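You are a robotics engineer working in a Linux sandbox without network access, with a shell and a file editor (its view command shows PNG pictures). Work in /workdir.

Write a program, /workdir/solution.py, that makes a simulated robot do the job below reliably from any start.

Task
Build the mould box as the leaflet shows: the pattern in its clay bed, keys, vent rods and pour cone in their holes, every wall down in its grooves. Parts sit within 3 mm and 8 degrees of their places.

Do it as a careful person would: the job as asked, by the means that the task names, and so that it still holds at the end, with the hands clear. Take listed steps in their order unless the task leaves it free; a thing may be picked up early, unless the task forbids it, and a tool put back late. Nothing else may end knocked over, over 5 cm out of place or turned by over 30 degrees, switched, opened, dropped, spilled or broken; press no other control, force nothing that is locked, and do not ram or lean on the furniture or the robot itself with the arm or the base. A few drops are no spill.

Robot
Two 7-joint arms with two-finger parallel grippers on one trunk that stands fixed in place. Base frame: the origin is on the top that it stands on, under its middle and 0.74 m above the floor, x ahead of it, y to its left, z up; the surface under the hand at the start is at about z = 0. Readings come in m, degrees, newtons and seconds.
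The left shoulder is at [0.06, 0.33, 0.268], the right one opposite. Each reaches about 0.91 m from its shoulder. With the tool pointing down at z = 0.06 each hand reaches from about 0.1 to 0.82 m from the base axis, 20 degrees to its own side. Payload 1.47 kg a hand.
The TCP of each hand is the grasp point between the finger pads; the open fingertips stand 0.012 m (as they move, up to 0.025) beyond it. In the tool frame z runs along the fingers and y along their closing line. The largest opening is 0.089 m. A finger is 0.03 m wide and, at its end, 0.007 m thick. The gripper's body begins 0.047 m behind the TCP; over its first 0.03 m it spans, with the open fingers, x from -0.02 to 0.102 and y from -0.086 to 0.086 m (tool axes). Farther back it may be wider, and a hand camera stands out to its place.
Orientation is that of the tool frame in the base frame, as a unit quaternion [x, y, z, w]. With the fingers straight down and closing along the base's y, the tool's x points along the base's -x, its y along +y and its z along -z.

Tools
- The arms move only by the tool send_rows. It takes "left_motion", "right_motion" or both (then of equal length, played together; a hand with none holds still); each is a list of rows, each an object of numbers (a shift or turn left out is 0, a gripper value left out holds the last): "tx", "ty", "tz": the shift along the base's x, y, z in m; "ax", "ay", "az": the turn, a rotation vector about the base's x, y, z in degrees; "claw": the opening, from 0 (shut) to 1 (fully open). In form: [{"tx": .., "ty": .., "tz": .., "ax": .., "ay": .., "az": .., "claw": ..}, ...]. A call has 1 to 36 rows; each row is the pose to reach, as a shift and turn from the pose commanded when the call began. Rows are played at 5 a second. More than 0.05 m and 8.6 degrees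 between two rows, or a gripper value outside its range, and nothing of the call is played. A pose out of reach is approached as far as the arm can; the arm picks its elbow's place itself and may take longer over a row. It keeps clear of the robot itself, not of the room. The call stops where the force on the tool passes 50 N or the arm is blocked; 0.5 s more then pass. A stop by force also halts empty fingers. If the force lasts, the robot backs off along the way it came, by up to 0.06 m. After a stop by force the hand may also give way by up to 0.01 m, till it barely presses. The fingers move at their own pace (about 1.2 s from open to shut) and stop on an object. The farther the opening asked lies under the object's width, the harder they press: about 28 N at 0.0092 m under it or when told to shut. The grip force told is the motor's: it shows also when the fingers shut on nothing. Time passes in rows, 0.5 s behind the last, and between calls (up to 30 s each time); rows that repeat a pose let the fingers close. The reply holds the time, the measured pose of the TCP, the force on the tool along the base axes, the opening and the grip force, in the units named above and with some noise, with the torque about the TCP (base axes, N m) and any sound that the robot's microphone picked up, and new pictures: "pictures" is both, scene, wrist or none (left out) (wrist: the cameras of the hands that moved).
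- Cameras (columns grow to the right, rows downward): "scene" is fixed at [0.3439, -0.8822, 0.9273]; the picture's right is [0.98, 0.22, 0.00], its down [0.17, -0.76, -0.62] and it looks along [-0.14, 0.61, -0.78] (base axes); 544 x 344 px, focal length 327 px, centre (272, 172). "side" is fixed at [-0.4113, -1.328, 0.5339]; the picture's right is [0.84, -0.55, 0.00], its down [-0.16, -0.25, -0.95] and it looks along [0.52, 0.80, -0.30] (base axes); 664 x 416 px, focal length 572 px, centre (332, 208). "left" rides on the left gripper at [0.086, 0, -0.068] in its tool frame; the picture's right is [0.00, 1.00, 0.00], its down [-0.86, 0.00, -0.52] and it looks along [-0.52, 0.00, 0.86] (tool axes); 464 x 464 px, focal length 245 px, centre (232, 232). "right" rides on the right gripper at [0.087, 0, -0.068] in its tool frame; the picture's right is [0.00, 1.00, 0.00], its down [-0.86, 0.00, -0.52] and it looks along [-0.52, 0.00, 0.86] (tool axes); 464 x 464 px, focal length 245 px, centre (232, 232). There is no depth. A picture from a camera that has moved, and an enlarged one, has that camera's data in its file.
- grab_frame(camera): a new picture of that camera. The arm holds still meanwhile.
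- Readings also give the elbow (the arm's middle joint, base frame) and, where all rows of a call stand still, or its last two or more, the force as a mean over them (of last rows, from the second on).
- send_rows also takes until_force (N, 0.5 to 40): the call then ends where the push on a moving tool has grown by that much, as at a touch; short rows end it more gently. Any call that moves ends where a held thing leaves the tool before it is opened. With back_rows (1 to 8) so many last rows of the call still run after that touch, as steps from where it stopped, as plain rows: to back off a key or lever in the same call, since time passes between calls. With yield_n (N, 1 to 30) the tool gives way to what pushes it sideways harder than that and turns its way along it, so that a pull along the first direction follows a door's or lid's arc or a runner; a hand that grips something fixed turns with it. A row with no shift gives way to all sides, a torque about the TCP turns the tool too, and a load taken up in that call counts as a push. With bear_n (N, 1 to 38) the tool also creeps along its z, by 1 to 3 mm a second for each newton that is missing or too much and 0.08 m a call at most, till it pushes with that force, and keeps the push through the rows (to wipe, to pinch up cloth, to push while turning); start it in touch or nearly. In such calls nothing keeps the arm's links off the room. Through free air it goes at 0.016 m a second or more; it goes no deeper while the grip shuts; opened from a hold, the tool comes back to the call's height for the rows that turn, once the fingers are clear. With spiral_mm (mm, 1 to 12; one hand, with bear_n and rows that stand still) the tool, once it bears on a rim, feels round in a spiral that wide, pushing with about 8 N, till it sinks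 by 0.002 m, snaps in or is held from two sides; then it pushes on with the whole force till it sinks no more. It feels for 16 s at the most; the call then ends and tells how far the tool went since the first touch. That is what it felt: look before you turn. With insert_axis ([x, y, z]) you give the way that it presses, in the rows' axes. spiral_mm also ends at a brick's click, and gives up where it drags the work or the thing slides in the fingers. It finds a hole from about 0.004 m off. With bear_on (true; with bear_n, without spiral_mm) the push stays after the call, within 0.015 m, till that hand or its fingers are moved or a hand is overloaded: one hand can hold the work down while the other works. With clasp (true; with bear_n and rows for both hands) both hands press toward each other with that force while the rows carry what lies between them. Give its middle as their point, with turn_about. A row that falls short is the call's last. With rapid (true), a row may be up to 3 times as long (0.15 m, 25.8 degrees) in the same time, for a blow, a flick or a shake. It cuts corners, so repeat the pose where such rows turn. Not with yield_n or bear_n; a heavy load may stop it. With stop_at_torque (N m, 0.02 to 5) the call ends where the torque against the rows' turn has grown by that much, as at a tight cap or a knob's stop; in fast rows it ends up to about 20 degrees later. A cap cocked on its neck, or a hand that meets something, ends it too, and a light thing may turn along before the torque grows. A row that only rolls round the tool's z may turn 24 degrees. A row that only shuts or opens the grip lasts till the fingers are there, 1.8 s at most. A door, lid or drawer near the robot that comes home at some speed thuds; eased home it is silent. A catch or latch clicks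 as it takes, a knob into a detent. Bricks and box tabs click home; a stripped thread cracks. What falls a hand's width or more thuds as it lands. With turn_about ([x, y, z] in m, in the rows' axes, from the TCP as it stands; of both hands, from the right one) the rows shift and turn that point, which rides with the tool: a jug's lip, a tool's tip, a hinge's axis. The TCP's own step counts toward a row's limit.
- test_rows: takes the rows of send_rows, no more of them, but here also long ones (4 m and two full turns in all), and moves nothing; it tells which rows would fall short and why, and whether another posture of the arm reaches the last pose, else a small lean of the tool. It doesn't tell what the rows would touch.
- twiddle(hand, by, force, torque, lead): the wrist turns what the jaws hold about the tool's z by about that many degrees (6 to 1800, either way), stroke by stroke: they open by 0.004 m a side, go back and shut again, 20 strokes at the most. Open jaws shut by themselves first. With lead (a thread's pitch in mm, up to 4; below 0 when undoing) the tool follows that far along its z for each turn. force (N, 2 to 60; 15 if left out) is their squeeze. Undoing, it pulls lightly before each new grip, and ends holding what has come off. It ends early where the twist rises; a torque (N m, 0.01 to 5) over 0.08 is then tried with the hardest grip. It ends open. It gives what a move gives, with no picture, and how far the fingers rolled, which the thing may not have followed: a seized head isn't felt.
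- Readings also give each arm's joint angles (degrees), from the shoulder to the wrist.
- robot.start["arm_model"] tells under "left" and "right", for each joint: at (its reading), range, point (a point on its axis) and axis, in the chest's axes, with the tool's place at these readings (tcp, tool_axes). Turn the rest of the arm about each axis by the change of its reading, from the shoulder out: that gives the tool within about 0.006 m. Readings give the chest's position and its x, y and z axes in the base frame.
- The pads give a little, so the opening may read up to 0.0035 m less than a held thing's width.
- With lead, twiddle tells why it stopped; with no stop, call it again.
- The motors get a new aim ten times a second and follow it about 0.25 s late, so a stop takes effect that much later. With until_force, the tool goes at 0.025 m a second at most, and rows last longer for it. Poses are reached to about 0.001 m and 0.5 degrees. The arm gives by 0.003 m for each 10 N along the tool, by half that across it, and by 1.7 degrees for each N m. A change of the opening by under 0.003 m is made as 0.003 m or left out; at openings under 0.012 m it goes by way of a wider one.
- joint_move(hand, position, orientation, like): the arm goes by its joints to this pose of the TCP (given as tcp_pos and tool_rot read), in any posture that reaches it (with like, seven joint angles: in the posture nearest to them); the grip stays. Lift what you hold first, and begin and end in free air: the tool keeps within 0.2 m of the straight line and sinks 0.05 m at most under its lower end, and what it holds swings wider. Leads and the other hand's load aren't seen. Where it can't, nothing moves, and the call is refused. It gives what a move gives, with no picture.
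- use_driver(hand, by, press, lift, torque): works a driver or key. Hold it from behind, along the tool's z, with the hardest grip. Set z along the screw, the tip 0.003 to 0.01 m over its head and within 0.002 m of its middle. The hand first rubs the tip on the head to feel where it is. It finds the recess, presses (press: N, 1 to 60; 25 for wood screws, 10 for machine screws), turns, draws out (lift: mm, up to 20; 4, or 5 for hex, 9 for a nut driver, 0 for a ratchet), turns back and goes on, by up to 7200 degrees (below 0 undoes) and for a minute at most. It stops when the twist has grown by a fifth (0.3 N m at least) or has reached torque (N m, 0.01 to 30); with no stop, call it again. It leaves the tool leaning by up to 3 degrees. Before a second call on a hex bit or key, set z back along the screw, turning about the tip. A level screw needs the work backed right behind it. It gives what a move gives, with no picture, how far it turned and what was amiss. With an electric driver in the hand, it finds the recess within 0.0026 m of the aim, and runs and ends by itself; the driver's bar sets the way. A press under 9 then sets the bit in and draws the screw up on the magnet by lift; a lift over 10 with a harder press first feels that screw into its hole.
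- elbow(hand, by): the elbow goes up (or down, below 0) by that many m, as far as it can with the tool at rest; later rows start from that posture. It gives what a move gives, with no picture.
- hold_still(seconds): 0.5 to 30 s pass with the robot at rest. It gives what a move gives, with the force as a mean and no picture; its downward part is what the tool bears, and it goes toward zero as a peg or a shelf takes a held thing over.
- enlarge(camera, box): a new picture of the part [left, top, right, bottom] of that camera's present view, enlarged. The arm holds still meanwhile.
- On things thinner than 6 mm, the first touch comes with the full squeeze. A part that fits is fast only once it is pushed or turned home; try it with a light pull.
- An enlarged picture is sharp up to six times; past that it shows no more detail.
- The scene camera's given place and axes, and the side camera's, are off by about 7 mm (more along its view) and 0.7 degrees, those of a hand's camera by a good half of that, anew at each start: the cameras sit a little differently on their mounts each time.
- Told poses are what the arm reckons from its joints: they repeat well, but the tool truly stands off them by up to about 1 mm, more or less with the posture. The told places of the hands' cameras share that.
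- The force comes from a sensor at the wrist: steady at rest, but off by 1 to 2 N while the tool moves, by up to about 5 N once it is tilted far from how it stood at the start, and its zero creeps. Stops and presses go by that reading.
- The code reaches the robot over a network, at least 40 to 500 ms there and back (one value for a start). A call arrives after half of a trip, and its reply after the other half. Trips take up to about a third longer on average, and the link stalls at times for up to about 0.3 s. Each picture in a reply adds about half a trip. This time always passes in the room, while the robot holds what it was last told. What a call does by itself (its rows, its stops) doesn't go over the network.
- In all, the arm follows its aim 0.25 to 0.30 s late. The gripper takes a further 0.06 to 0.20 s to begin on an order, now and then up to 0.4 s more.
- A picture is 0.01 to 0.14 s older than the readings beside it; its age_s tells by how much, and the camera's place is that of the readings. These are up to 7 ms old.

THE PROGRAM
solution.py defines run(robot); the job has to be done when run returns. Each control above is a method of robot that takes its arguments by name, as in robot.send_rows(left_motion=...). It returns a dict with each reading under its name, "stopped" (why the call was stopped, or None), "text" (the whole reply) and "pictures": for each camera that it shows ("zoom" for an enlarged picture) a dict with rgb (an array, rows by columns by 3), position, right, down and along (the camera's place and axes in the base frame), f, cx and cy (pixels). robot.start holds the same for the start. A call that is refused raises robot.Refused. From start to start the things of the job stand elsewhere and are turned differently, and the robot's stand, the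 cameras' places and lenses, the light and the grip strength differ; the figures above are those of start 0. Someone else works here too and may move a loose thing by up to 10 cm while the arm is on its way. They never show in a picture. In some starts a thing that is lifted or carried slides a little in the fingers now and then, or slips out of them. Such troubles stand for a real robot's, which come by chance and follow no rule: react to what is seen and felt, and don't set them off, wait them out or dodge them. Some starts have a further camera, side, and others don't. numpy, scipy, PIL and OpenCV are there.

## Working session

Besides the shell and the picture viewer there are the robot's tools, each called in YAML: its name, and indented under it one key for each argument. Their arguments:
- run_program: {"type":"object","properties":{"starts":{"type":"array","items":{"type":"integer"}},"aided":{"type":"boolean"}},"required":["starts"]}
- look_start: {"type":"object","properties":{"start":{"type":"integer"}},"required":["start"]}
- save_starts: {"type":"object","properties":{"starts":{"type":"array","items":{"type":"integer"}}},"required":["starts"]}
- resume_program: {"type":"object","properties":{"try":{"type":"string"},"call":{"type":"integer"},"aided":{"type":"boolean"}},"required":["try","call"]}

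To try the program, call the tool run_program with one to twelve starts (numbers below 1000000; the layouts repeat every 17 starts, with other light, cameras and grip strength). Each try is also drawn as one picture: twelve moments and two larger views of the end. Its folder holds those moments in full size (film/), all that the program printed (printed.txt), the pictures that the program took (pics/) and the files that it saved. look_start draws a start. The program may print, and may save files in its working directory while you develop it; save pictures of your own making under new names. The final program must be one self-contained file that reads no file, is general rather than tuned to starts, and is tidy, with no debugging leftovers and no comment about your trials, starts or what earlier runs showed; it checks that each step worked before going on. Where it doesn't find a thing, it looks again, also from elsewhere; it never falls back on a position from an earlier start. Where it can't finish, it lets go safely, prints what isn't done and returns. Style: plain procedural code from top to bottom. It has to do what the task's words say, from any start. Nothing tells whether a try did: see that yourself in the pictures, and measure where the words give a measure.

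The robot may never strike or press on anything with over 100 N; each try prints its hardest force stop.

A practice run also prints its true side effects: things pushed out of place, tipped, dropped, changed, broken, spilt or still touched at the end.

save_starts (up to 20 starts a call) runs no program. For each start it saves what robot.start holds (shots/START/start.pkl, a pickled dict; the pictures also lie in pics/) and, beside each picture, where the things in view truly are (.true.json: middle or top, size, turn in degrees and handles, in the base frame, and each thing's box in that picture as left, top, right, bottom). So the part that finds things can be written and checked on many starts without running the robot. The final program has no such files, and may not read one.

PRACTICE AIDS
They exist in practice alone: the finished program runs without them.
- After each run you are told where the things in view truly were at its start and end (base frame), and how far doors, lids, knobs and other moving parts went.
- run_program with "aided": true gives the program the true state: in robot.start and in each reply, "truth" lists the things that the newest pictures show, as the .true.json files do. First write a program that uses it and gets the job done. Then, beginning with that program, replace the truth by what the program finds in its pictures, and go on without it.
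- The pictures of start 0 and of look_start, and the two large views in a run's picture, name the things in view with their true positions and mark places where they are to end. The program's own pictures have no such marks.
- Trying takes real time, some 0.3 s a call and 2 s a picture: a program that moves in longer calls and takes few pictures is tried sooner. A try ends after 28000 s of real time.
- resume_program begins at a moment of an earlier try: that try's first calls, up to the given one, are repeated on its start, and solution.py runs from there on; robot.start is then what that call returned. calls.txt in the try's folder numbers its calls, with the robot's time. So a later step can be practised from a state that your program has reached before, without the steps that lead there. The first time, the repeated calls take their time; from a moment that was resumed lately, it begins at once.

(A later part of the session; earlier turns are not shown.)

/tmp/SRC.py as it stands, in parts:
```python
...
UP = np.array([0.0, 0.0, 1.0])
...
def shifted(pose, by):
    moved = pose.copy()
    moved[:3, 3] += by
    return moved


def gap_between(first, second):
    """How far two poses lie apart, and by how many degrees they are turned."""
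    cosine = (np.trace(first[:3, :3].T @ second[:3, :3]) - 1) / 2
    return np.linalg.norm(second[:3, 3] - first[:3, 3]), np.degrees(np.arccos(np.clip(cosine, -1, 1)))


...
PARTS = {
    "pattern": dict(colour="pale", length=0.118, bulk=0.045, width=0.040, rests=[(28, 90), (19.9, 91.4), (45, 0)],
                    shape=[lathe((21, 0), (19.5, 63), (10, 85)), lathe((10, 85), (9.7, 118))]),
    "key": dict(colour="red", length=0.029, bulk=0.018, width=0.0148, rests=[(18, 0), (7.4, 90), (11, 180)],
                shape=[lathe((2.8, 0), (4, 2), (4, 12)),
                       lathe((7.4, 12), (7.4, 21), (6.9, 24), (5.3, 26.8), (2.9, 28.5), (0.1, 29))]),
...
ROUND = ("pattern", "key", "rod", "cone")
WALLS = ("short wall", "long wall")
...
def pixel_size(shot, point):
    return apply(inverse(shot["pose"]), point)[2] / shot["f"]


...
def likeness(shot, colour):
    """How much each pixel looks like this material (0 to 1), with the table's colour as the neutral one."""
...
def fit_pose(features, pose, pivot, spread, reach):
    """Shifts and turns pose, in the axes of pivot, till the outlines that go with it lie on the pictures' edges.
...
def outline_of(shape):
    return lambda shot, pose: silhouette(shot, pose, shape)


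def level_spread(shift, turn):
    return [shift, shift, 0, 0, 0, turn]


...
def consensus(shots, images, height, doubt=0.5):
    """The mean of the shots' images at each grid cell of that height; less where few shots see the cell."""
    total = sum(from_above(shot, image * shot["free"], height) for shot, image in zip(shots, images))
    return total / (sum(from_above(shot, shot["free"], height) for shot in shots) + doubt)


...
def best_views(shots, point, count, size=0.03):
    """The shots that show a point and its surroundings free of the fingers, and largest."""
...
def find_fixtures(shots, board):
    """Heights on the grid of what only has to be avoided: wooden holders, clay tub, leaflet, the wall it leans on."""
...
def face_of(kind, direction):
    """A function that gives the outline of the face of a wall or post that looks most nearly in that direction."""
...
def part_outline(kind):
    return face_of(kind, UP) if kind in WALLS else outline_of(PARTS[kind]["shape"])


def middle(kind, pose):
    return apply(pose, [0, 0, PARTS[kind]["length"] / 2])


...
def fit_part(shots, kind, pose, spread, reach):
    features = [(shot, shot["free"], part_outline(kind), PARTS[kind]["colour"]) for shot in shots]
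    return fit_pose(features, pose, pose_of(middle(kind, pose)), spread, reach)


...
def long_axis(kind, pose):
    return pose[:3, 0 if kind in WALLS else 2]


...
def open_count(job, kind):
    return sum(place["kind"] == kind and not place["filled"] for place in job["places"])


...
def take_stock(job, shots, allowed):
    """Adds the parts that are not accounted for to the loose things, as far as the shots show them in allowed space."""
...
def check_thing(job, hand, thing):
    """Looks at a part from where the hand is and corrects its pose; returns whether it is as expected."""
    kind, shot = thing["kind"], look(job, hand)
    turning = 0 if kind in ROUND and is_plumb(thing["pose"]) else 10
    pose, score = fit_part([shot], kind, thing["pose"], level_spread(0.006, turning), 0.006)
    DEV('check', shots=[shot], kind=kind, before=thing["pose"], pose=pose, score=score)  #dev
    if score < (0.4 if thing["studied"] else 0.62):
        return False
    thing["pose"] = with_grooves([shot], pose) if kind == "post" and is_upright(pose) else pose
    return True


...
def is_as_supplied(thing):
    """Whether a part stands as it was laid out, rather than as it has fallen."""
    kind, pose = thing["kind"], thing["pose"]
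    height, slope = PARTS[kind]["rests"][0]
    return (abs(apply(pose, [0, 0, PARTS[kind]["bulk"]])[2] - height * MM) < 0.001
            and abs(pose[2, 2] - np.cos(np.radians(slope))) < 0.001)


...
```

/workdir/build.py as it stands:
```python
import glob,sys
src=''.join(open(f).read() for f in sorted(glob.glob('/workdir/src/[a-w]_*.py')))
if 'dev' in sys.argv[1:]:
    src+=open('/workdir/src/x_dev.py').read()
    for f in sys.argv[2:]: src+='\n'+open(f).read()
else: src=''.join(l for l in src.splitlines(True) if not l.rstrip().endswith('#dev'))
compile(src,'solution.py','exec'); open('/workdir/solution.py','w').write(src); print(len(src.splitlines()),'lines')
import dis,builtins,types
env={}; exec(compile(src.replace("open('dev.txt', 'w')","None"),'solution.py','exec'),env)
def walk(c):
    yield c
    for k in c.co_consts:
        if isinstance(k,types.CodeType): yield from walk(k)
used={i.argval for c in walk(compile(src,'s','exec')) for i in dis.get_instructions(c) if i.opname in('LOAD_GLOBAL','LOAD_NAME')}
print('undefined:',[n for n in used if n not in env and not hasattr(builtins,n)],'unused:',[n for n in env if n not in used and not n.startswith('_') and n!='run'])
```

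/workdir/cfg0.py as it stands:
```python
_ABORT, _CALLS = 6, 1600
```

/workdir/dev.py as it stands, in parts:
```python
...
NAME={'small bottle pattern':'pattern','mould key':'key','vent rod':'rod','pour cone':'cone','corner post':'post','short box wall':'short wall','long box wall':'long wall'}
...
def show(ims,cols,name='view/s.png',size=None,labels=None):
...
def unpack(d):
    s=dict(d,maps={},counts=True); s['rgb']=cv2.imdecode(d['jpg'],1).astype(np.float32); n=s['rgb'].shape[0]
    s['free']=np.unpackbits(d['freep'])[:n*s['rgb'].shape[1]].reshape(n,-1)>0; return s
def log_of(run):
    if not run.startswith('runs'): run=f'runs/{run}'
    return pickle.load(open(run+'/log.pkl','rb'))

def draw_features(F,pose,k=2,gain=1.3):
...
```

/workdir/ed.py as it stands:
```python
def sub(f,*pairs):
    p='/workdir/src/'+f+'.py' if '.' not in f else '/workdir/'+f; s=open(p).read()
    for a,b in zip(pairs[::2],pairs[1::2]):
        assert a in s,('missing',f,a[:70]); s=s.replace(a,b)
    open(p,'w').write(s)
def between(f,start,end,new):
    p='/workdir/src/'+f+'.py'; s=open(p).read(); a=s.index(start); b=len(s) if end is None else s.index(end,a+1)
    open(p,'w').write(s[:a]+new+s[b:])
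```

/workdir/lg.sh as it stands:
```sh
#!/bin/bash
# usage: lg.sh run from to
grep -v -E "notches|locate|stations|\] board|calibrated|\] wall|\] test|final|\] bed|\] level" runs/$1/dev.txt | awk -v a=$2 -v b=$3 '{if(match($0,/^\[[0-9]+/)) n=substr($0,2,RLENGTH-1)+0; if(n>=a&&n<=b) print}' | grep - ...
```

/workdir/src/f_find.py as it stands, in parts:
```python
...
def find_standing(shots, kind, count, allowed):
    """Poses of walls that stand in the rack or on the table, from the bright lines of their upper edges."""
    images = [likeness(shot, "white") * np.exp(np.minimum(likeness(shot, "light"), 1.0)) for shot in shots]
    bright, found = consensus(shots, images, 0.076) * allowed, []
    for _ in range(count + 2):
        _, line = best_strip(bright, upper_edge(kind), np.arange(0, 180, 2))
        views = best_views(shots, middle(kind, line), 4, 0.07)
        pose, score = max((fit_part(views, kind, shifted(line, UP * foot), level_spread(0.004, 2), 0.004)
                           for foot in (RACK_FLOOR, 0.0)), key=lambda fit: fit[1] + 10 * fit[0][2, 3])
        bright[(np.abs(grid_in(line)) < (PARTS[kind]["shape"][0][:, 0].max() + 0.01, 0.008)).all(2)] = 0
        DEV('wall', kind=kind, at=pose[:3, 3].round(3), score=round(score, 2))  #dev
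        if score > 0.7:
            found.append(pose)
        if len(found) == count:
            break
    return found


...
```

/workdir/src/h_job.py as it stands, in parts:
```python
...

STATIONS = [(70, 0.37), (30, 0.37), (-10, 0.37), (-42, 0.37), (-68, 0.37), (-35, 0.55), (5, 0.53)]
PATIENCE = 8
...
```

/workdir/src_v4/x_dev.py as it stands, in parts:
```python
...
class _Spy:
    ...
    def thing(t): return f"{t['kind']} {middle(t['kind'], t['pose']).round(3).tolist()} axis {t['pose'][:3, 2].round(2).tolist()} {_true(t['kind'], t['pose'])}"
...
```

```bash
cd /workdir && cat > t31.py <<'EOF'
from dev import *
import sys
ims=[]
for a in sys.argv[1:]:
  run,n=a.split(':')
  for l in log_of(run):
    if l['tag']=='held' and l['n']==int(n):
        s=unpack(l['shots'][0]); k=l['kind']
        faces = [UP] * (k in WALLS) + [s["tool"][:3, 0]] * (k not in ROUND)
        F=[(s, s["free"] | True, o, PARTS[k]["colour"]) for o in [outline_of(PARTS[k]["shape"])] + [face_of(k, d) for d in faces]]
        ims+=[draw_features(F,l['before'],1),draw_features(F,l['pose'],1)]
        print(fit_pose(F,l['before'],l['pivot'],[0.0005, 0.0003, 0.001, 0.2, 0.4, 0.2], 0.002)[1],l['score'],s['rgb'].shape,s['f'])
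show(ims,2,size=640)
EOF
python3 t31.py 024_start90:485
```

```text
0.4970104893048604 0.6503518720467886 (464, 464, 3) 265.8
```

View /workdir/view/s.png

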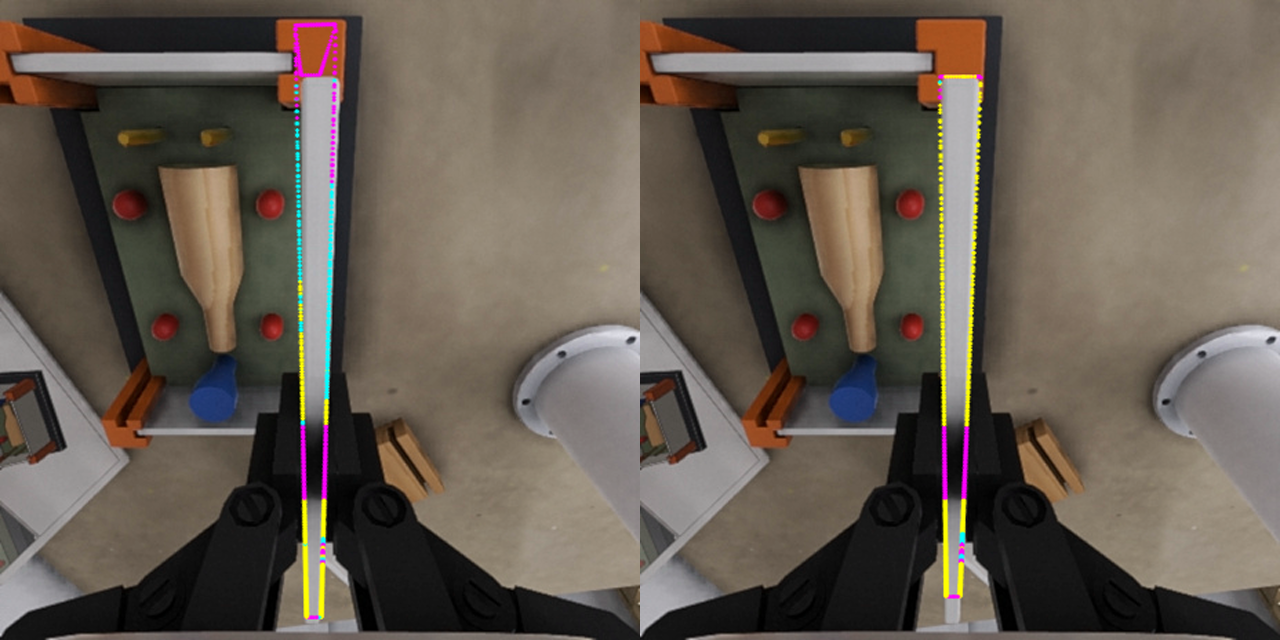

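```bash
cd /workdir && cat > t32.py <<'EOF'
from dev import *
import sys,glob
ims=[]
for run in sorted(glob.glob('runs/024_*'))+sorted(glob.glob('runs/017_*'))+sorted(glob.glob('runs/018_*')):
  try: L=log_of(run)
  except Exception: continue
  out=[]
  for l in L:
    if l['tag']=='check' and l['kind'] in WALLS and l['truth']:
        k=l['kind']; ts=[t for t in l['truth'] if NAME.get(t['name'])==k]
        if not ts: continue
        t=min(ts,key=lambda t:np.linalg.norm(t['centre']-middle(k,l['pose'])))
        d=(t['centre']-middle(k,l['pose']))@l['pose'][:3,:3]*1e3; d0=(t['centre']-middle(k,l['before']))@l['pose'][:3,:3]*1e3
        if abs(d[1])<10: out.append('%d:%.1f>%.1f'%(l['n'],d0[0],d[0]))
        if abs(d[1])<10 and abs(d[0])>3:
            s=unpack(l['shots'][0]); ims.append(draw_features([(s,s['free'],part_outline(k),'white')],l['pose'],2))
  print(run,out)
if ims: show(ims[:2],2,size=800)
EOF
python3 t32.py; sed -n '1,/^def fit_height/p' src/e_fit.py
```

```text
runs/024_start100 ['383:0.5>-0.2', '410:-0.5>-0.3', '436:0.6>-0.4']
runs/024_start85 ['436:0.5>1.0', '462:1.0>1.4', '515:0.2>1.3']
runs/024_start86 ['761:-1.0>-1.0', '787:-0.6>-0.5', '815:-0.4>-1.2', '842:-340.7>-340.9']
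runs/024_start87 ['549:0.4>1.8', '583:0.5>1.0', '635:0.8>1.1']
runs/024_start90 ['417:1.1>-0.8', '449:-0.7>-0.1', '475:-6.2>-6.2', '649:-0.9>-1.0']
runs/024_start91 []
runs/024_start93 ['780:-0.3>-0.5', '806:-0.4>-0.1', '832:0.0>-0.6', '858:-296.9>-297.8']
runs/024_start95 ['535:0.8>1.2', '663:1.6>1.0', '689:1.1>0.4']
runs/024_start97 ['547:0.2>-0.4', '579:-0.5>-0.1', '607:0.1>-0.2']
runs/024_start98 []
runs/017_start46 ['360:-0.2>-0.5', '380:-0.4>0.2', '398:-0.0>0.9']
runs/017_start47 ['326:1.5>-0.6', '346:2.2>2.0', '364:1.6>1.0', '382:-247.2>-246.7']
runs/017_start48 ['316:0.2>-0.5', '334:0.6>-0.3', '354:0.1>-0.8']
runs/017_start49 ['285:0.2>-0.1', '303:-0.3>-0.1', '321:0.5>-0.3']
runs/017_start50 ['349:1.2>-0.8', '422:0.4>-1.3', '440:0.5>-0.8', '488:0.1>-1.2']
runs/018_start51 ['245:-0.4>0.5', '266:0.2>0.8', '416:-0.0>0.4', '491:0.2>1.1']
runs/018_start52 ['280:-1.0>-1.2', '301:-0.3>-0.8', '322:-0.0>-0.5', '397:-0.1>-0.7', '418:-340.0>-340.5']
runs/018_start54 ['149:1.1>-0.8', '171:0.6>1.5', '312:0.1>0.1', '400:-0.1>0.3']
runs/018_start55 ['149:0.0>-0.6', '170:-0.3>-0.4', '254:0.3>-0.3', '275:0.5>-0.4', '350:-0.5>-0.7']
runs/018_start56 ['226:0.2>-0.8', '301:0.1>-0.0']
runs/018_start58 ['149:2.2>0.3', '225:1.1>0.2']
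runs/018_start60 ['212:0.7>-0.3', '241:0.2>-0.4', '262:0.6>-0.1', '337:0.1>-0.4', '452:-0.1>0.2']
runs/018_start62 ['145:-0.5>-0.8', '166:-0.0>-0.2', '187:0.4>-0.1', '275:0.2>0.5']


# ---------------------------------------------------------------- fitting outlines to pictures

def along_loop(points, lengths, spacing):
    """Evenly spaced points on a closed loop with edges of these lengths, and the edge that each lies on."""
    ends = np.cumsum(lengths)
    places = np.arange(spacing / 2, ends[-1], spacing)
    edge = np.searchsorted(ends, places)
    rest = ((ends[edge] - places) / lengths[edge])[:, None]
    return points[edge] * rest + np.roll(points, -1, 0)[edge] * (1 - rest), edge


def loop_outline(shot, pose, loop, spacing):
    """Points of a loop that runs clockwise in the picture, and their outward normals there."""
    pixels = project(shot, apply(pose, loop))
    steps = np.roll(pixels, -1, 0) - pixels
    points, edge = along_loop(loop, np.linalg.norm(steps, axis=1) + 1e-9, spacing)
    return points, unit(np.c_[steps[edge, 1], -steps[edge, 0]])


def silhouette(shot, pose, shape):
    """Points on a shape's outline as the camera sees it (in the shape's frame), and their normals."""
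    hulls = [cv2.convexHull(np.float32(project(shot, apply(pose, piece))), returnPoints=False).ravel()
             for piece in shape]
    corners = [np.float32(project(shot, apply(pose, piece[hull]))) for piece, hull in zip(shape, hulls)]
    spacing = max(1.0, sum(cv2.arcLength(corner, True) for corner in corners) / 240)
    found = []
    for piece, hull, own in zip(shape, hulls, corners):
        points, normals = loop_outline(shot, pose, piece[hull], spacing)
        outside = project(shot, apply(pose, points)) + 1.5 * normals
        keep = [all(other is own or cv2.pointPolygonTest(other, tuple(pixel), False) < 0 for other in corners)
                for pixel in outside.tolist()]
        found.append(np.c_[points, normals][keep])
    found = np.vstack(found)
    return found[:, :3], found[:, 3:]


def clay_edges(shot, pose):
    """Points on the edges of the clay's top (in the board's frame), and their normals away from the clay."""
    loops = [np.array(CLAY_OUTLINE[::-1] + [(x, -y) for x, y in CLAY_OUTLINE]),
             np.array(BED_OUTLINE[::-1] + [(x, -y) for x, y in BED_OUTLINE])]
    angles = np.radians(np.arange(0, 360, 15))
    for kind, foot, _, _ in PLACES:
        if kind in HOLE_RADIUS:
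            loops.append(np.c_[np.cos(angles), np.sin(angles)] * HOLE_RADIUS[kind] + foot[:2])
    spacing = max(1.0, 0.002 / pixel_size(shot, pose[:3, 3]))
    found = [loop_outline(shot, pose, np.c_[loop * MM, np.full(len(loop), CLAY_TOP)], spacing) for loop in loops]
    return np.vstack([points for points, _ in found]), np.vstack([normals for _, normals in found])


def trace(shot, pixels, normals, reach, colour, usable):
    """Looks along each normal for the edge of that material: offsets in pixels, and how clear each edge is."""
    step = max(0.5, reach / 24)
    rim = int(np.ceil(max(2.0, 0.004 * shot["f"]) / step))
    count = int(np.ceil(reach / step)) + rim
    offsets = np.arange(-count, count + 1) * step
    lines = pixels[:, None] + normals[:, None] * offsets[:, None]
    profile = sample(shot["rgb"], lines)
    slope = ndimage.gaussian_filter1d(profile, max(0.7, 0.002 * shot["f"]) / step, axis=1, order=1)
    like = sample(likeness(shot, colour), lines)
    inner, outer = np.roll(like, rim, 1), np.roll(like, -rim, 1)
    if colour in ("green", "white", "any"):
        strength = np.maximum(-slope.sum(2), 0)
        gate = inner * ramp(1 - np.roll(profile, -rim, 1).sum(2) / (np.roll(profile, rim, 1).sum(2) + 1), 0.02, 0.15)
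    else:
        strength = np.linalg.norm(slope, axis=2)
        gate = np.maximum(inner - outer, 0)
    clear = sample(usable, lines) > 0.99
    gate = gate * np.roll(clear, rim, 1) * np.roll(clear, -rim, 1)
    peak = (strength >= np.roll(strength, 1, 1)) & (strength > np.roll(strength, -1, 1))
    score = (np.sqrt(strength) * gate * peak * np.exp(-(offsets / reach) ** 2))[:, rim:-rim]
    best, rows = score.argmax(1) + rim, np.arange(len(pixels))
    before, top, after = (strength[rows, best + shift] for shift in (-1, 0, 1))
    fraction = np.clip(0.5 * (before - after) / np.minimum(before - 2 * top + after, -1e-6), -0.5, 0.5)
    return offsets[best] + fraction * step, gate[rows, best] * (score.max(1) > 0)


def match_edges(shot, pose, outline, colour, reach, usable):
    """The picture's edges near an outline, as lines that the outline's points should lie on."""
    points, normals = outline
    if len(points) < 8:
        return None
    pixels = project(shot, apply(pose, points))
    inside = sample(usable, pixels) > 0.99
    if inside.sum() < 8:
        return None
    points, normals, pixels = points[inside], normals[inside], pixels[inside]
    size = pixel_size(shot, apply(pose, points).mean(0))
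    offsets, weights = trace(shot, pixels, normals, max(reach / size, 2.0), colour, usable)
    return dict(shot=shot, points=points, normals=normals, weights=weights, size=size, seen=inside.mean(),
                levels=(pixels * normals).sum(1) + offsets, noise=max(0.25 * MM, 0.5 * size))


def misfit(match, pose, camera=None):
    shot = match["shot"] if camera is None else dict(match["shot"], pose=camera)
    pixels = project(shot, apply(pose, match["points"]))
    return ((pixels * match["normals"]).sum(1) - match["levels"]) * match["size"]


def solve(matches, errors, spread, start, reach):
    """Robust least squares. The unknowns are expected at 0, give or take spread; a spread of 0 fixes one."""
    spread = np.asarray(spread, float)
    free = np.flatnonzero(spread)
    noise = np.concatenate([np.full(len(match["points"]), match["noise"]) for match in matches])
    trust = np.concatenate([match["weights"] * min(1.0, 30 / len(match["points"])) for match in matches])
    x = np.array(start, float)
    for _ in range(4):
        error = errors(x) / noise
        slopes = np.column_stack([(errors(x + 0.01 * spread * (np.arange(len(x)) == i)) / noise - error) / 0.01
                                  for i in free])
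        weight = trust / (1 + (error * noise / np.maximum(noise, reach / 3)) ** 2) ** 2
        normal = slopes.T @ (slopes * weight[:, None]) + np.eye(len(free))
        x[free] -= np.linalg.solve(normal, slopes.T @ (error * weight) + x[free] / spread[free]) * spread[free]
    return x


def agreement(matches, pose):
    """The share of the outlines that lies on clear edges."""
    hits = [np.minimum(2 * match["weights"], 1) * (np.abs(misfit(match, pose)) < 3 * match["noise"]) for match in matches]
    return float(np.average([hit.mean() for hit in hits], weights=[match["seen"] for match in matches]))


def fit_pose(features, pose, pivot, spread, reach):
    """Shifts and turns pose, in the axes of pivot, till the outlines that go with it lie on the pictures' edges.

    A feature is a shot, the mask of its usable pixels, a function that gives an outline, and a material.
    Returns the pose and how well it agrees (0 to 1).
    """
    def moved(x):
        return pivot @ pose_of(x[:3], x[3:]) @ inverse(pivot) @ pose

    x = np.zeros(6)
    for near in (reach, reach, max(reach / 2, 1.5 * MM), max(reach / 4, 1.5 * MM), 1.0 * MM, 1.0 * MM):
        matches = [match_edges(shot, moved(x), outline(shot, moved(x)), colour, near, usable)
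                   for shot, usable, outline, colour in features]
        matches = [match for match in matches if match]
        if not matches:
            return pose, 0.0
        x = solve(matches, lambda x: np.concatenate([misfit(match, moved(x)) for match in matches]), spread, x, near)
    return pose_of(moved(x)[:3, 3], turn_of(moved(x))), agreement(matches, moved(x))


def fit_height(features, pose, pivot, lifts, swings=(0,), margin=0.05):
```

View /workdir/view/s.png

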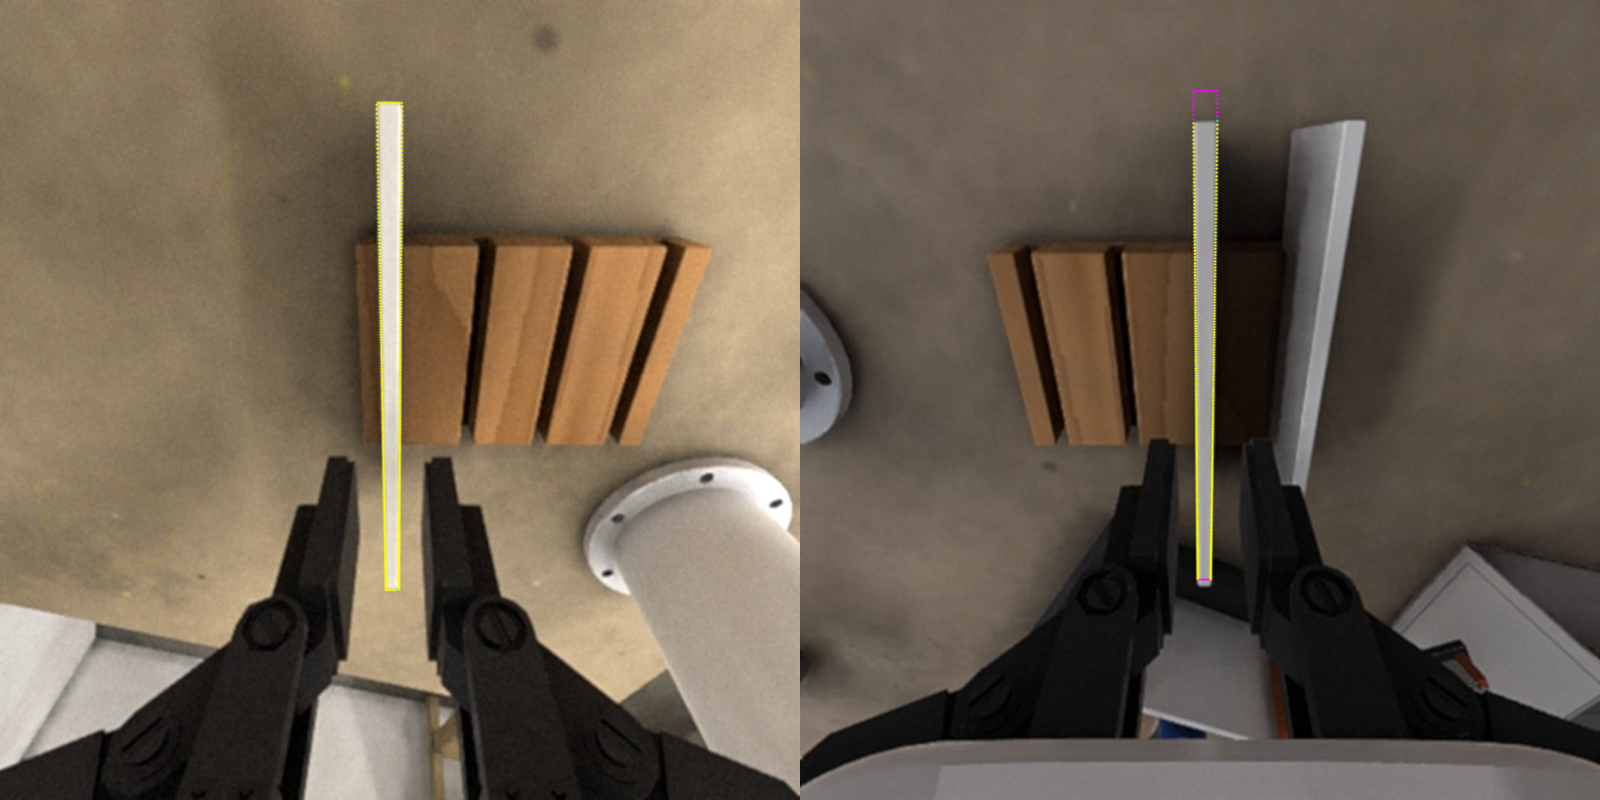

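```bash
cd /workdir && cat > p16.py <<'EOF'
from ed import *
sub('h_job','''    pose, score = fit_part([shot], kind, thing["pose"], level_spread(0.006, turning), 0.006)
''','''    along = long_axis(kind, thing["pose"]) * (1, 1, 0)
    slides = (0, -0.005, 0.005, -0.01, 0.01) if np.linalg.norm(along) > 0.5 else (0,)
    pose, score = max((fit_part([shot], kind, shifted(thing["pose"], along * slide), level_spread(0.006, turning), 0.006)
                       for slide in slides), key=lambda fit: fit[1] - 2 * gap_between(fit[0], thing["pose"])[0])
''')
EOF
python3 p16.py; cat > t33.py <<'EOF'
from dev import *
import dev
np.set_printoptions(linewidth=200,suppress=True,precision=3)
for l in log_of('024_start90'):
    if l['tag']=='check' and l['kind'] in WALLS:
        s=unpack(l['shots'][0]); dev.look=lambda j,h:s; t=dict(kind=l['kind'],pose=l['before'],studied=False)
        check_thing({},'left',t); print(l['n'],(t['pose']-l['before'])[:3,3]@t['pose'][:3,:3]*1e3)
L=log_of('024_start95'); ims=[]
for l in L:
  if l['tag']=='stations' and l['n']<600:
    shots=[unpack(s) for s in l['shots']]
    H=find_fixtures(shots,l['board'])
    images = [likeness(shot, "white") * np.exp(np.minimum(likeness(shot, "light"), 1.0)) for shot in shots]
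    b=consensus(shots, images, 0.076); im=np.dstack([b*150,b*150,b*150+100*(H>=.03)])
    ims.append(im[130:300,170:340][::-1,::-1])
    if l['n']>400: ims+=[cv2.resize(s['rgb'],(170,170),interpolation=cv2.INTER_AREA) for s in best_views(shots,np.array([.426,.046,.07]),4,.07)]
show(ims,3,size=500)
EOF
python3 t33.py
```

```text
417 [1.912 0.351 0.   ]
449 [-0.673  1.125  0.   ]
475 [-6.345  0.918  0.   ]
649 [0.112 0.078 0.   ]
678 [0.978 0.147 0.   ]
```

View /workdir/view/s.png

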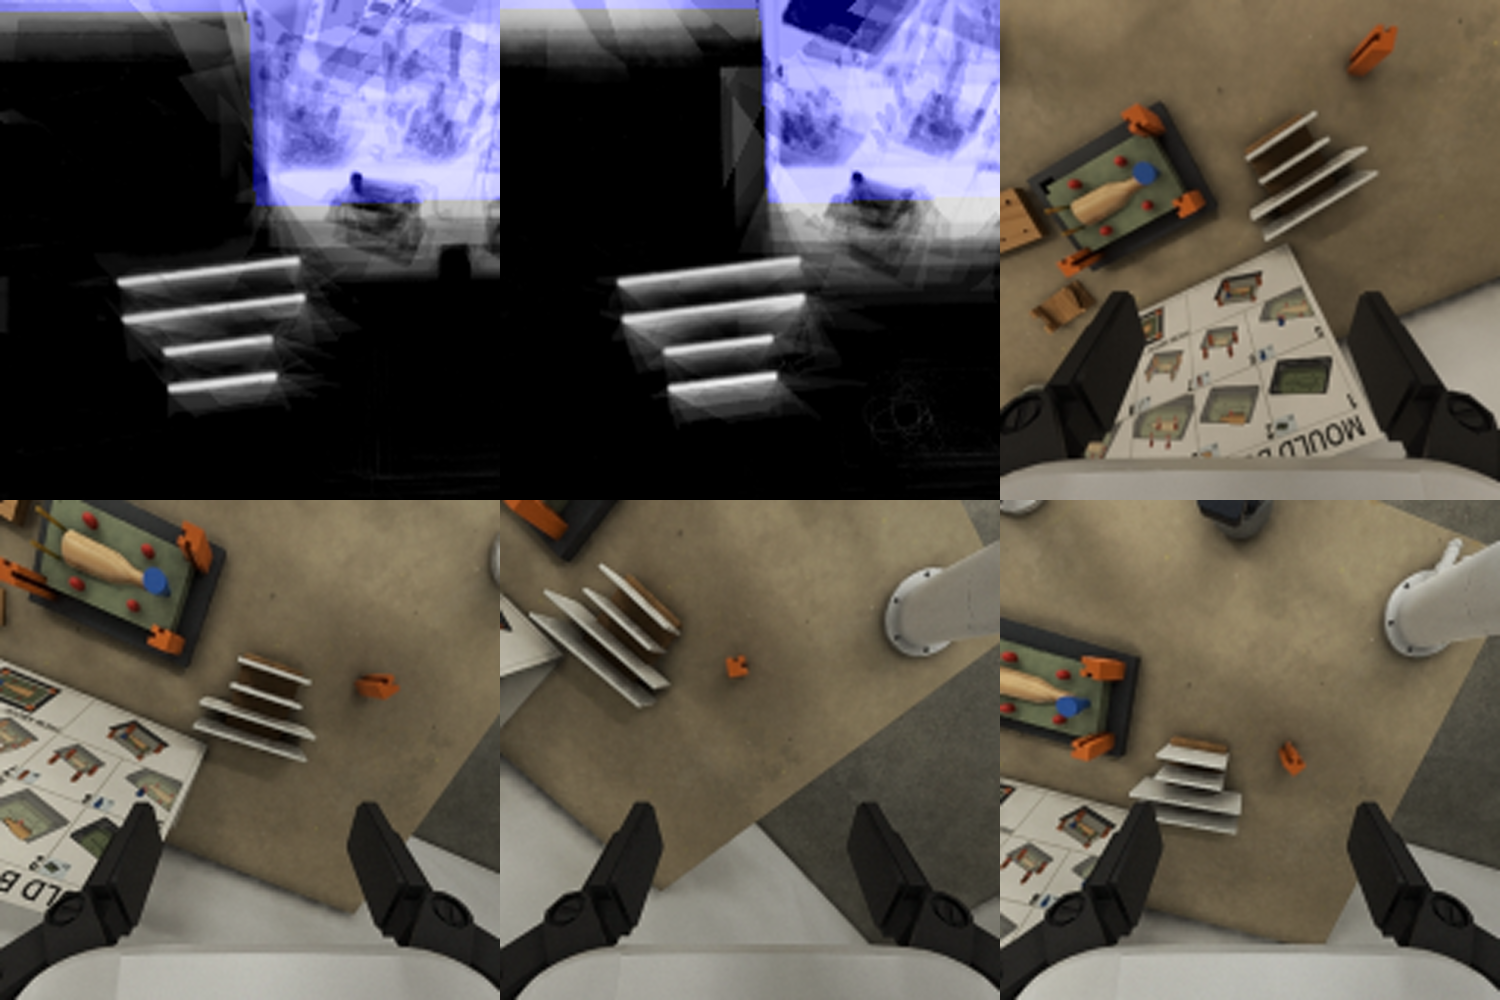

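```bash
cd /workdir && cat > p17.py <<'EOF'
from ed import *
sub('f_find','''    images = [likeness(shot, "white") * np.exp(np.minimum(likeness(shot, "light"), 1.0)) for shot in shots]
    bright, found = consensus(shots, images, 0.076) * allowed, []
''','''    unknown = consensus(shots, [shot["counts"] for shot in shots], 0.076) > 0.1
    shots = [dict(shot, counts=True) for shot in shots]
    images = [likeness(shot, "white") * np.exp(np.minimum(likeness(shot, "light"), 1.0)) for shot in shots]
    bright, found = consensus(shots, images, 0.076) * allowed * unknown, []
''')
EOF
python3 p17.py; cat t17.py | head -30; cat > t34.py <<'EOF'
from dev import *
import dev
np.set_printoptions(linewidth=200,suppress=True,precision=3)
def redo(run,n=None,show_all=False):
  L=log_of(run)
  for i,l in enumerate(L):
    if l['tag']=='stations' and (n is None or l['n'] in n):
        s=next(x for x in L[i:] if x['tag']=='survey')
        shots=[unpack(x) for x in l['shots']]
        job=dict(s['state'],things=[]); job['places']=[dict(p) for p in job['places']]
        out=[]; dev.DEV=lambda tag,**k: out.append('%s %.2f'%(k['kind'][0],k['score'])) if tag in('wall','fallen') else None
        H=find_fixtures(shots,job['board']); take_stock(job,shots,H<.03)
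        miss={k:open_count(job,k)-sum(t['kind']==k for t in job['things']) for k in PARTS}
        bad=[(t['kind'],middle(t['kind'],t['pose']).round(3).tolist(),t['pose'][2,2].round(2)) for t in job['things'] if not is_as_supplied(t)]
        print(run,l['n'],'missing',{k:v for k,v in miss.items() if v},out,bad,flush=True)
if __name__=='__main__':
    for r in sys.argv[1:]: redo(r)
EOF
(timeout 500 python3 t34.py 024_start95 024_start87 024_start90 > a.txt &  timeout 500 python3 t34.py 024_start85 024_start86 024_start93 024_start97 024_start100 > b.txt; wait); cat a.txt b.txt
```

```text
# offline: take_stock on logged surveys; args: run[:index]
from dev import *
import dev,io,contextlib
from multiprocessing import Pool
def DEVP(tag,**k):
    if tag in('wall','fallen'): print(' ',tag[0],k['kind'][0],k['score'],k.get('tried',''),end=';')
dev.DEV=DEVP
def one(a):
  out=io.StringIO()
  with contextlib.redirect_stdout(out):
    r,_,i=a.partition(':'); L=log_of(r); l=[l for l in L if l['tag']=='stations'][int(i or 0)]; shots=[unpack(s) for s in l['shots']]
    job=dict(l['state']); job['things']=[]
    t=time.time(); heights=find_fixtures(shots,l['board'])
    print('==',a,end=' ')
    F=take_stock(job,shots,heights<0.03)
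    print('\n  ',len(F),'+',sum(p['filled'] for p in job['places']),'t%.0f'%(time.time()-t),end=' ')
    for f in F:
        ts=[t for t in l['truth'] if NAME.get(t['name'])==f['kind']]; c=middle(f['kind'],f['pose'])
        if not ts: continue
        t=min(ts,key=lambda t:np.linalg.norm(t['centre']-c)); e=(t['centre']-c)*1000; tilt=np.degrees(np.arccos(np.clip(f['pose'][2,2],-1,1)))
        if np.abs(e).max()>3 and not(f['kind']=='long wall' and 33<np.linalg.norm(e)<42) or not is_as_supplied(f): print(f['kind'],e.round(1),round(tilt),t['tilt'],end='; ')
    print()
if __name__=='__main__':
    cv2.setNumThreads(1)
    for o in Pool(2).map(one,sys.argv[1:]): print(o,end='')
024_start95 99 missing {'short wall': 1} ['l 0.85', 'l 0.77', 's 0.67', 's 0.68', 's 0.00', 's 0.00', 's 0.77'] [('key', [0.401, -0.513, 0.014], np.float64(-1.0)), ('short wall', [0.39, 0.041, 0.041], np.float64(-1.0))]
024_start95 496 missing {} ['l 0.99', 'l 0.91', 's 0.80', 's 0.97'] [('short wall', [0.427, 0.047, 0.036], np.float64(1.0))]
024_start95 653 missing {} ['l 0.97', 'l 0.83', 's 0.84'] []
024_start87 100 missing {'cone': 1} ['l 0.99', 'l 1.00', 's 0.99', 's 1.00'] []
024_start87 361 missing {} ['l 0.98', 'l 0.99', 's 0.95', 's 0.99'] []
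024_start90 99 missing {} ['l 0.99', 'l 0.94', 's 0.99', 's 0.98'] []
024_start90 621 missing {} ['l 0.95', 'l 0.99'] [('long wall', [0.425, -0.123, 0.036], np.float64(1.0))]
024_start85 99 missing {} ['l 0.95', 'l 0.99', 's 1.00', 's 1.00'] [('key', [0.042, -0.417, 0.034], np.float64(0.4))]
024_start86 99 missing {} ['l 0.98', 'l 0.99', 's 0.99', 's 0.95'] [('key', [0.312, -0.392, 0.007], np.float64(0.0)), ('key', [0.378, -0.204, 0.019], np.float64(-0.97))]
024_start86 450 missing {} ['l 0.97', 'l 0.98', 's 0.99', 's 0.86'] [('key', [0.534, -0.063, 0.007], np.float64(0.0)), ('cone', [0.355, -0.426, 0.011], np.float64(0.17))]
024_start93 98 missing {} ['l 0.95', 'l 0.98', 's 0.98', 's 0.95'] []
024_start93 369 missing {} ['l 1.00', 'l 0.99', 's 1.00', 's 0.96'] [('key', [0.541, -0.059, 0.007], np.float64(0.0))]
024_start93 672 missing {} ['l 1.00', 'l 0.98', 's 0.99', 's 0.96'] []
024_start97 101 missing {} ['l 0.96', 'l 0.99', 's 0.99', 's 0.92'] []
024_start97 468 missing {} ['l 0.95', 'l 0.99', 's 0.88', 's 1.00'] []
024_start100 99 missing {} ['l 0.99', 'l 0.99', 's 0.93', 's 1.00'] []
```

```bash
cd /workdir && cat > p18.py <<'EOF'
from ed import *
sub('f_find','''        if score > 0.7:
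            found.append(pose)''','''        if views and score > (0.7 if pixel_size(views[0], middle(kind, pose)) < 0.0006 else 0.6):
            found.append(pose)''')
sub('h_job','STATIONS = [(70, 0.37),','STATIONS = [(102, 0.34), (68, 0.37),')
EOF
python3 p18.py; ./lg.sh 024_start86 100 700 | grep -E "plan|down|trouble|study|odd|!!" | head -40; ./lg.sh 024_start93 100 700 | grep -E "plan key|down|trouble|study|odd|!!" | head -30; python3 build.py dev cfg0.py
```

```text
[105 t148] plan pattern right cost 3.8 [0.34,2.4,0.04,66.71,-0] -> [0.42,45.38,0.07,46.37,-0]  w 40+12
[145 t206] study key ['key [0.312,-0.392,0.007] axis [0.94,-0.35,0] true-est [0.6,-1.1,-0.4] tilt 90']
[161 t219] study key ['key [0.378,-0.203,0.015] axis [0,0,1] true-est [1.1,-0.5,0.5] tilt 0']
[163 t219] plan key right cost 0.9 [0.34,21.7,0.04,23.3,0] -> [0.42,36.7,0.08,-34.75,0]  w 15+12
[184 t255] plan key right cost 4.7 [0.21,65.74,0.04,-5.74,0] -> [0.36,43.46,0.08,-41.57,-0]  w 15+12
[211 t298] plan key right cost 20.2 [0.26,-13.84,0.03,-6.54,0] -> [0.61,53.79,0.03,-79.07,0] RELAY w 15+12
[227 t334] down {'key',-0.0006}
[251 t362] study key ['key [0.417,0.161,0.007] axis [0.9,-0.43,0] true-est [1.1,0.5,-0.4] tilt 90']
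[255 t362] plan key left cost 12.7 [0.41,-25.4,0.03,0.06,-35] -> [0.42,-21.12,0.03,-38.88,55] RELAY w 15+12
[271 t399] down {'key',0.001}
[275 t402] plan key left cost 1.9 [0.43,-23.03,0.04,-6.97,-0] -> [0.47,-44.72,0.08,46.58,0]  w 15+12
[300 t444] plan key right cost 2.5 [0.39,-20.97,0.04,5.97,0] -> [0.41,52.07,0.08,-50.37,-0]  w 15+12
[321 t470] study key ['key [0.342,-0.483,0.007] axis [0.99,0.15,0] true-est [0.6,-1.1,0.6] tilt 90']
[337 t484] study key ['key [0.342,-0.483,0.007] axis [0.99,0.14,0] true-est [0.6,-1.4,0.6] tilt 90']
[344 t493] plan key right cost 26.2 [0.31,-29.73,0.03,37.96,35] -> [0.66,57.29,0.03,18.67,35] RELAY w 15+12
[354 t513] trouble {'key: the right arm was stopped (right hand): the held thing left the tool'}
   odd key [0.534,-0.063,0.007] axis [-0.16,-0.99,0] true-est [1.4,0.3,0.6] tilt 90
   odd cone [0.355,-0.426,0.011] axis [0.48,0.86,0.17] true-est [0.2,-1.1,0.2] tilt 79
[472 t664] study key ['key [0.534,-0.062,0.007] axis [-0.18,-0.98,0] true-est [0.9,-1.2,0.6] tilt 90']
[481 t677] plan key right cost 8.4 [0.54,30.04,0.03,-40.27,25] -> [0.63,51.03,0.03,-21.03,25] RELAY w 29+12
[497 t714] down {'key',-0.0011}
[521 t744] study key ['key [0.459,0.16,0.007] axis [0.52,-0.85,0] true-est [1.6,0.3,-0.4] tilt 90']
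[525 t744] plan key left cost 14.4 [0.44,-24.08,0.03,-34.56,-35] -> [0.38,-17.43,0.03,107.43,55] RELAY w 15+12
[541 t782] down {'key',-0.0008}
[545 t786] plan key left cost 2.2 [0.37,-14.04,0.04,-15.96,0] -> [0.42,-52.68,0.08,54.5,-0]  w 15+12
[570 t828] plan rod right cost 2.1 [0.23,8.93,0.07,6.07,0] -> [0.48,49.35,0.1,-77.72,0]  w 6+12
[591 t860] plan rod right cost 2.2 [0.22,-1.98,0.07,1.98,0] -> [0.45,52.77,0.1,-21.09,-0]  w 6+12
[628 t910] study cone ['cone [0.355,-0.426,0.011] axis [0.48,0.86,0.17] true-est [-0.1,-0.7,0.2] tilt 79']
[630 t910] plan cone right cost 9.9 [0.32,-13.61,0.03,-105.8,35.2] -> [0.38,34.15,0.1,-32.33,-45]  w 28+12
[651 t946] plan post right cost 2.0 [0.38,64.15,0.08,28.42,0] -> [0.3,38.27,0.09,53.55,-0]  w 26+12
[657 t954] plan post right cost 2.0 [0.38,64.13,0.08,28,-0] -> [0.3,38.27,0.09,-36.45,0]  w 26+12
[680 t987] plan post left cost 0.7 [0.46,-10.42,0.08,10.68,0] -> [0.36,-49.98,0.09,-38.1,0]  w 26+12
[128 t215] plan key right cost 1.5 [0.28,56.3,0.04,3.7,0] -> [0.49,48.44,0.08,-37.45,0]  w 15+12
[149 t251] plan key right cost 3.1 [0.21,34.38,0.04,-19.38,0] -> [0.44,54.31,0.08,-43.35,-0]  w 15+12
[170 t289] plan key right cost 4.7 [0.2,44.63,0.04,-104.63,20] -> [0.55,54.85,0.08,-43.96,20]  w 15+12
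[198 t338] plan key right cost 8.0 [0.15,70.74,0.04,4.26,-20] -> [0.49,61.47,0.08,-50.53,-20]  w 15+12
[227 t388] study key ['key [0.16,-0.183,0.007] axis [0.99,0.11,0] true-est [-0.3,-0.2,0.6] tilt 90']
[250 t420] study key ['key [0.16,-0.182,0.007] axis [0.99,0.1,-0] true-est [-0.2,-0.9,0.6] tilt 90']
[259 t431] plan key left cost 18.0 [0.52,-76.93,0.03,-97.31,55] -> [0.58,-49.3,0.03,79.3,-35] RELAY w 15+12
[271 t459] trouble {'key: the left arm was stopped (left hand): the held thing left the tool'}
   odd key [0.541,-0.059,0.007] axis [0.05,1,0] true-est [-0.3,-0.6,0.6] tilt 90
[391 t636] study key ['key [0.541,-0.06,0.007] axis [0.07,1,0] true-est [-0.1,0.2,0.6] tilt 90']
[402 t650] plan key right cost 8.7 [0.55,29.74,0.03,-33.88,25] -> [0.47,32.86,0.03,-62.86,25] RELAY w 29+12
[418 t692] down {'key',-0.0008}
[438 t718] study key ['key [0.461,-0.08,0.007] axis [0.49,0.87,0] true-est [0,0.3,-0.4] tilt 90']
[446 t730] plan key right cost 14.0 [0.48,32.66,0.03,28.01,-35] -> [0.46,29.57,0.03,60.43,55] RELAY w 15+12
[462 t767] down {'key',-0.0012}
[470 t779] plan key left cost 2.3 [0.57,-45.71,0.04,0.71,-0] -> [0.33,-43.74,0.08,54.71,0]  w 15+12
[575 t960] trouble {'post: the right arm was stopped (right hand): the held thing left the tool'}
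2025 lines
undefined: [] unused: []
```

```bash
cd /workdir && python3 build.py dev cfg0.py
```

```text
2025 lines
undefined: [] unused: []
```

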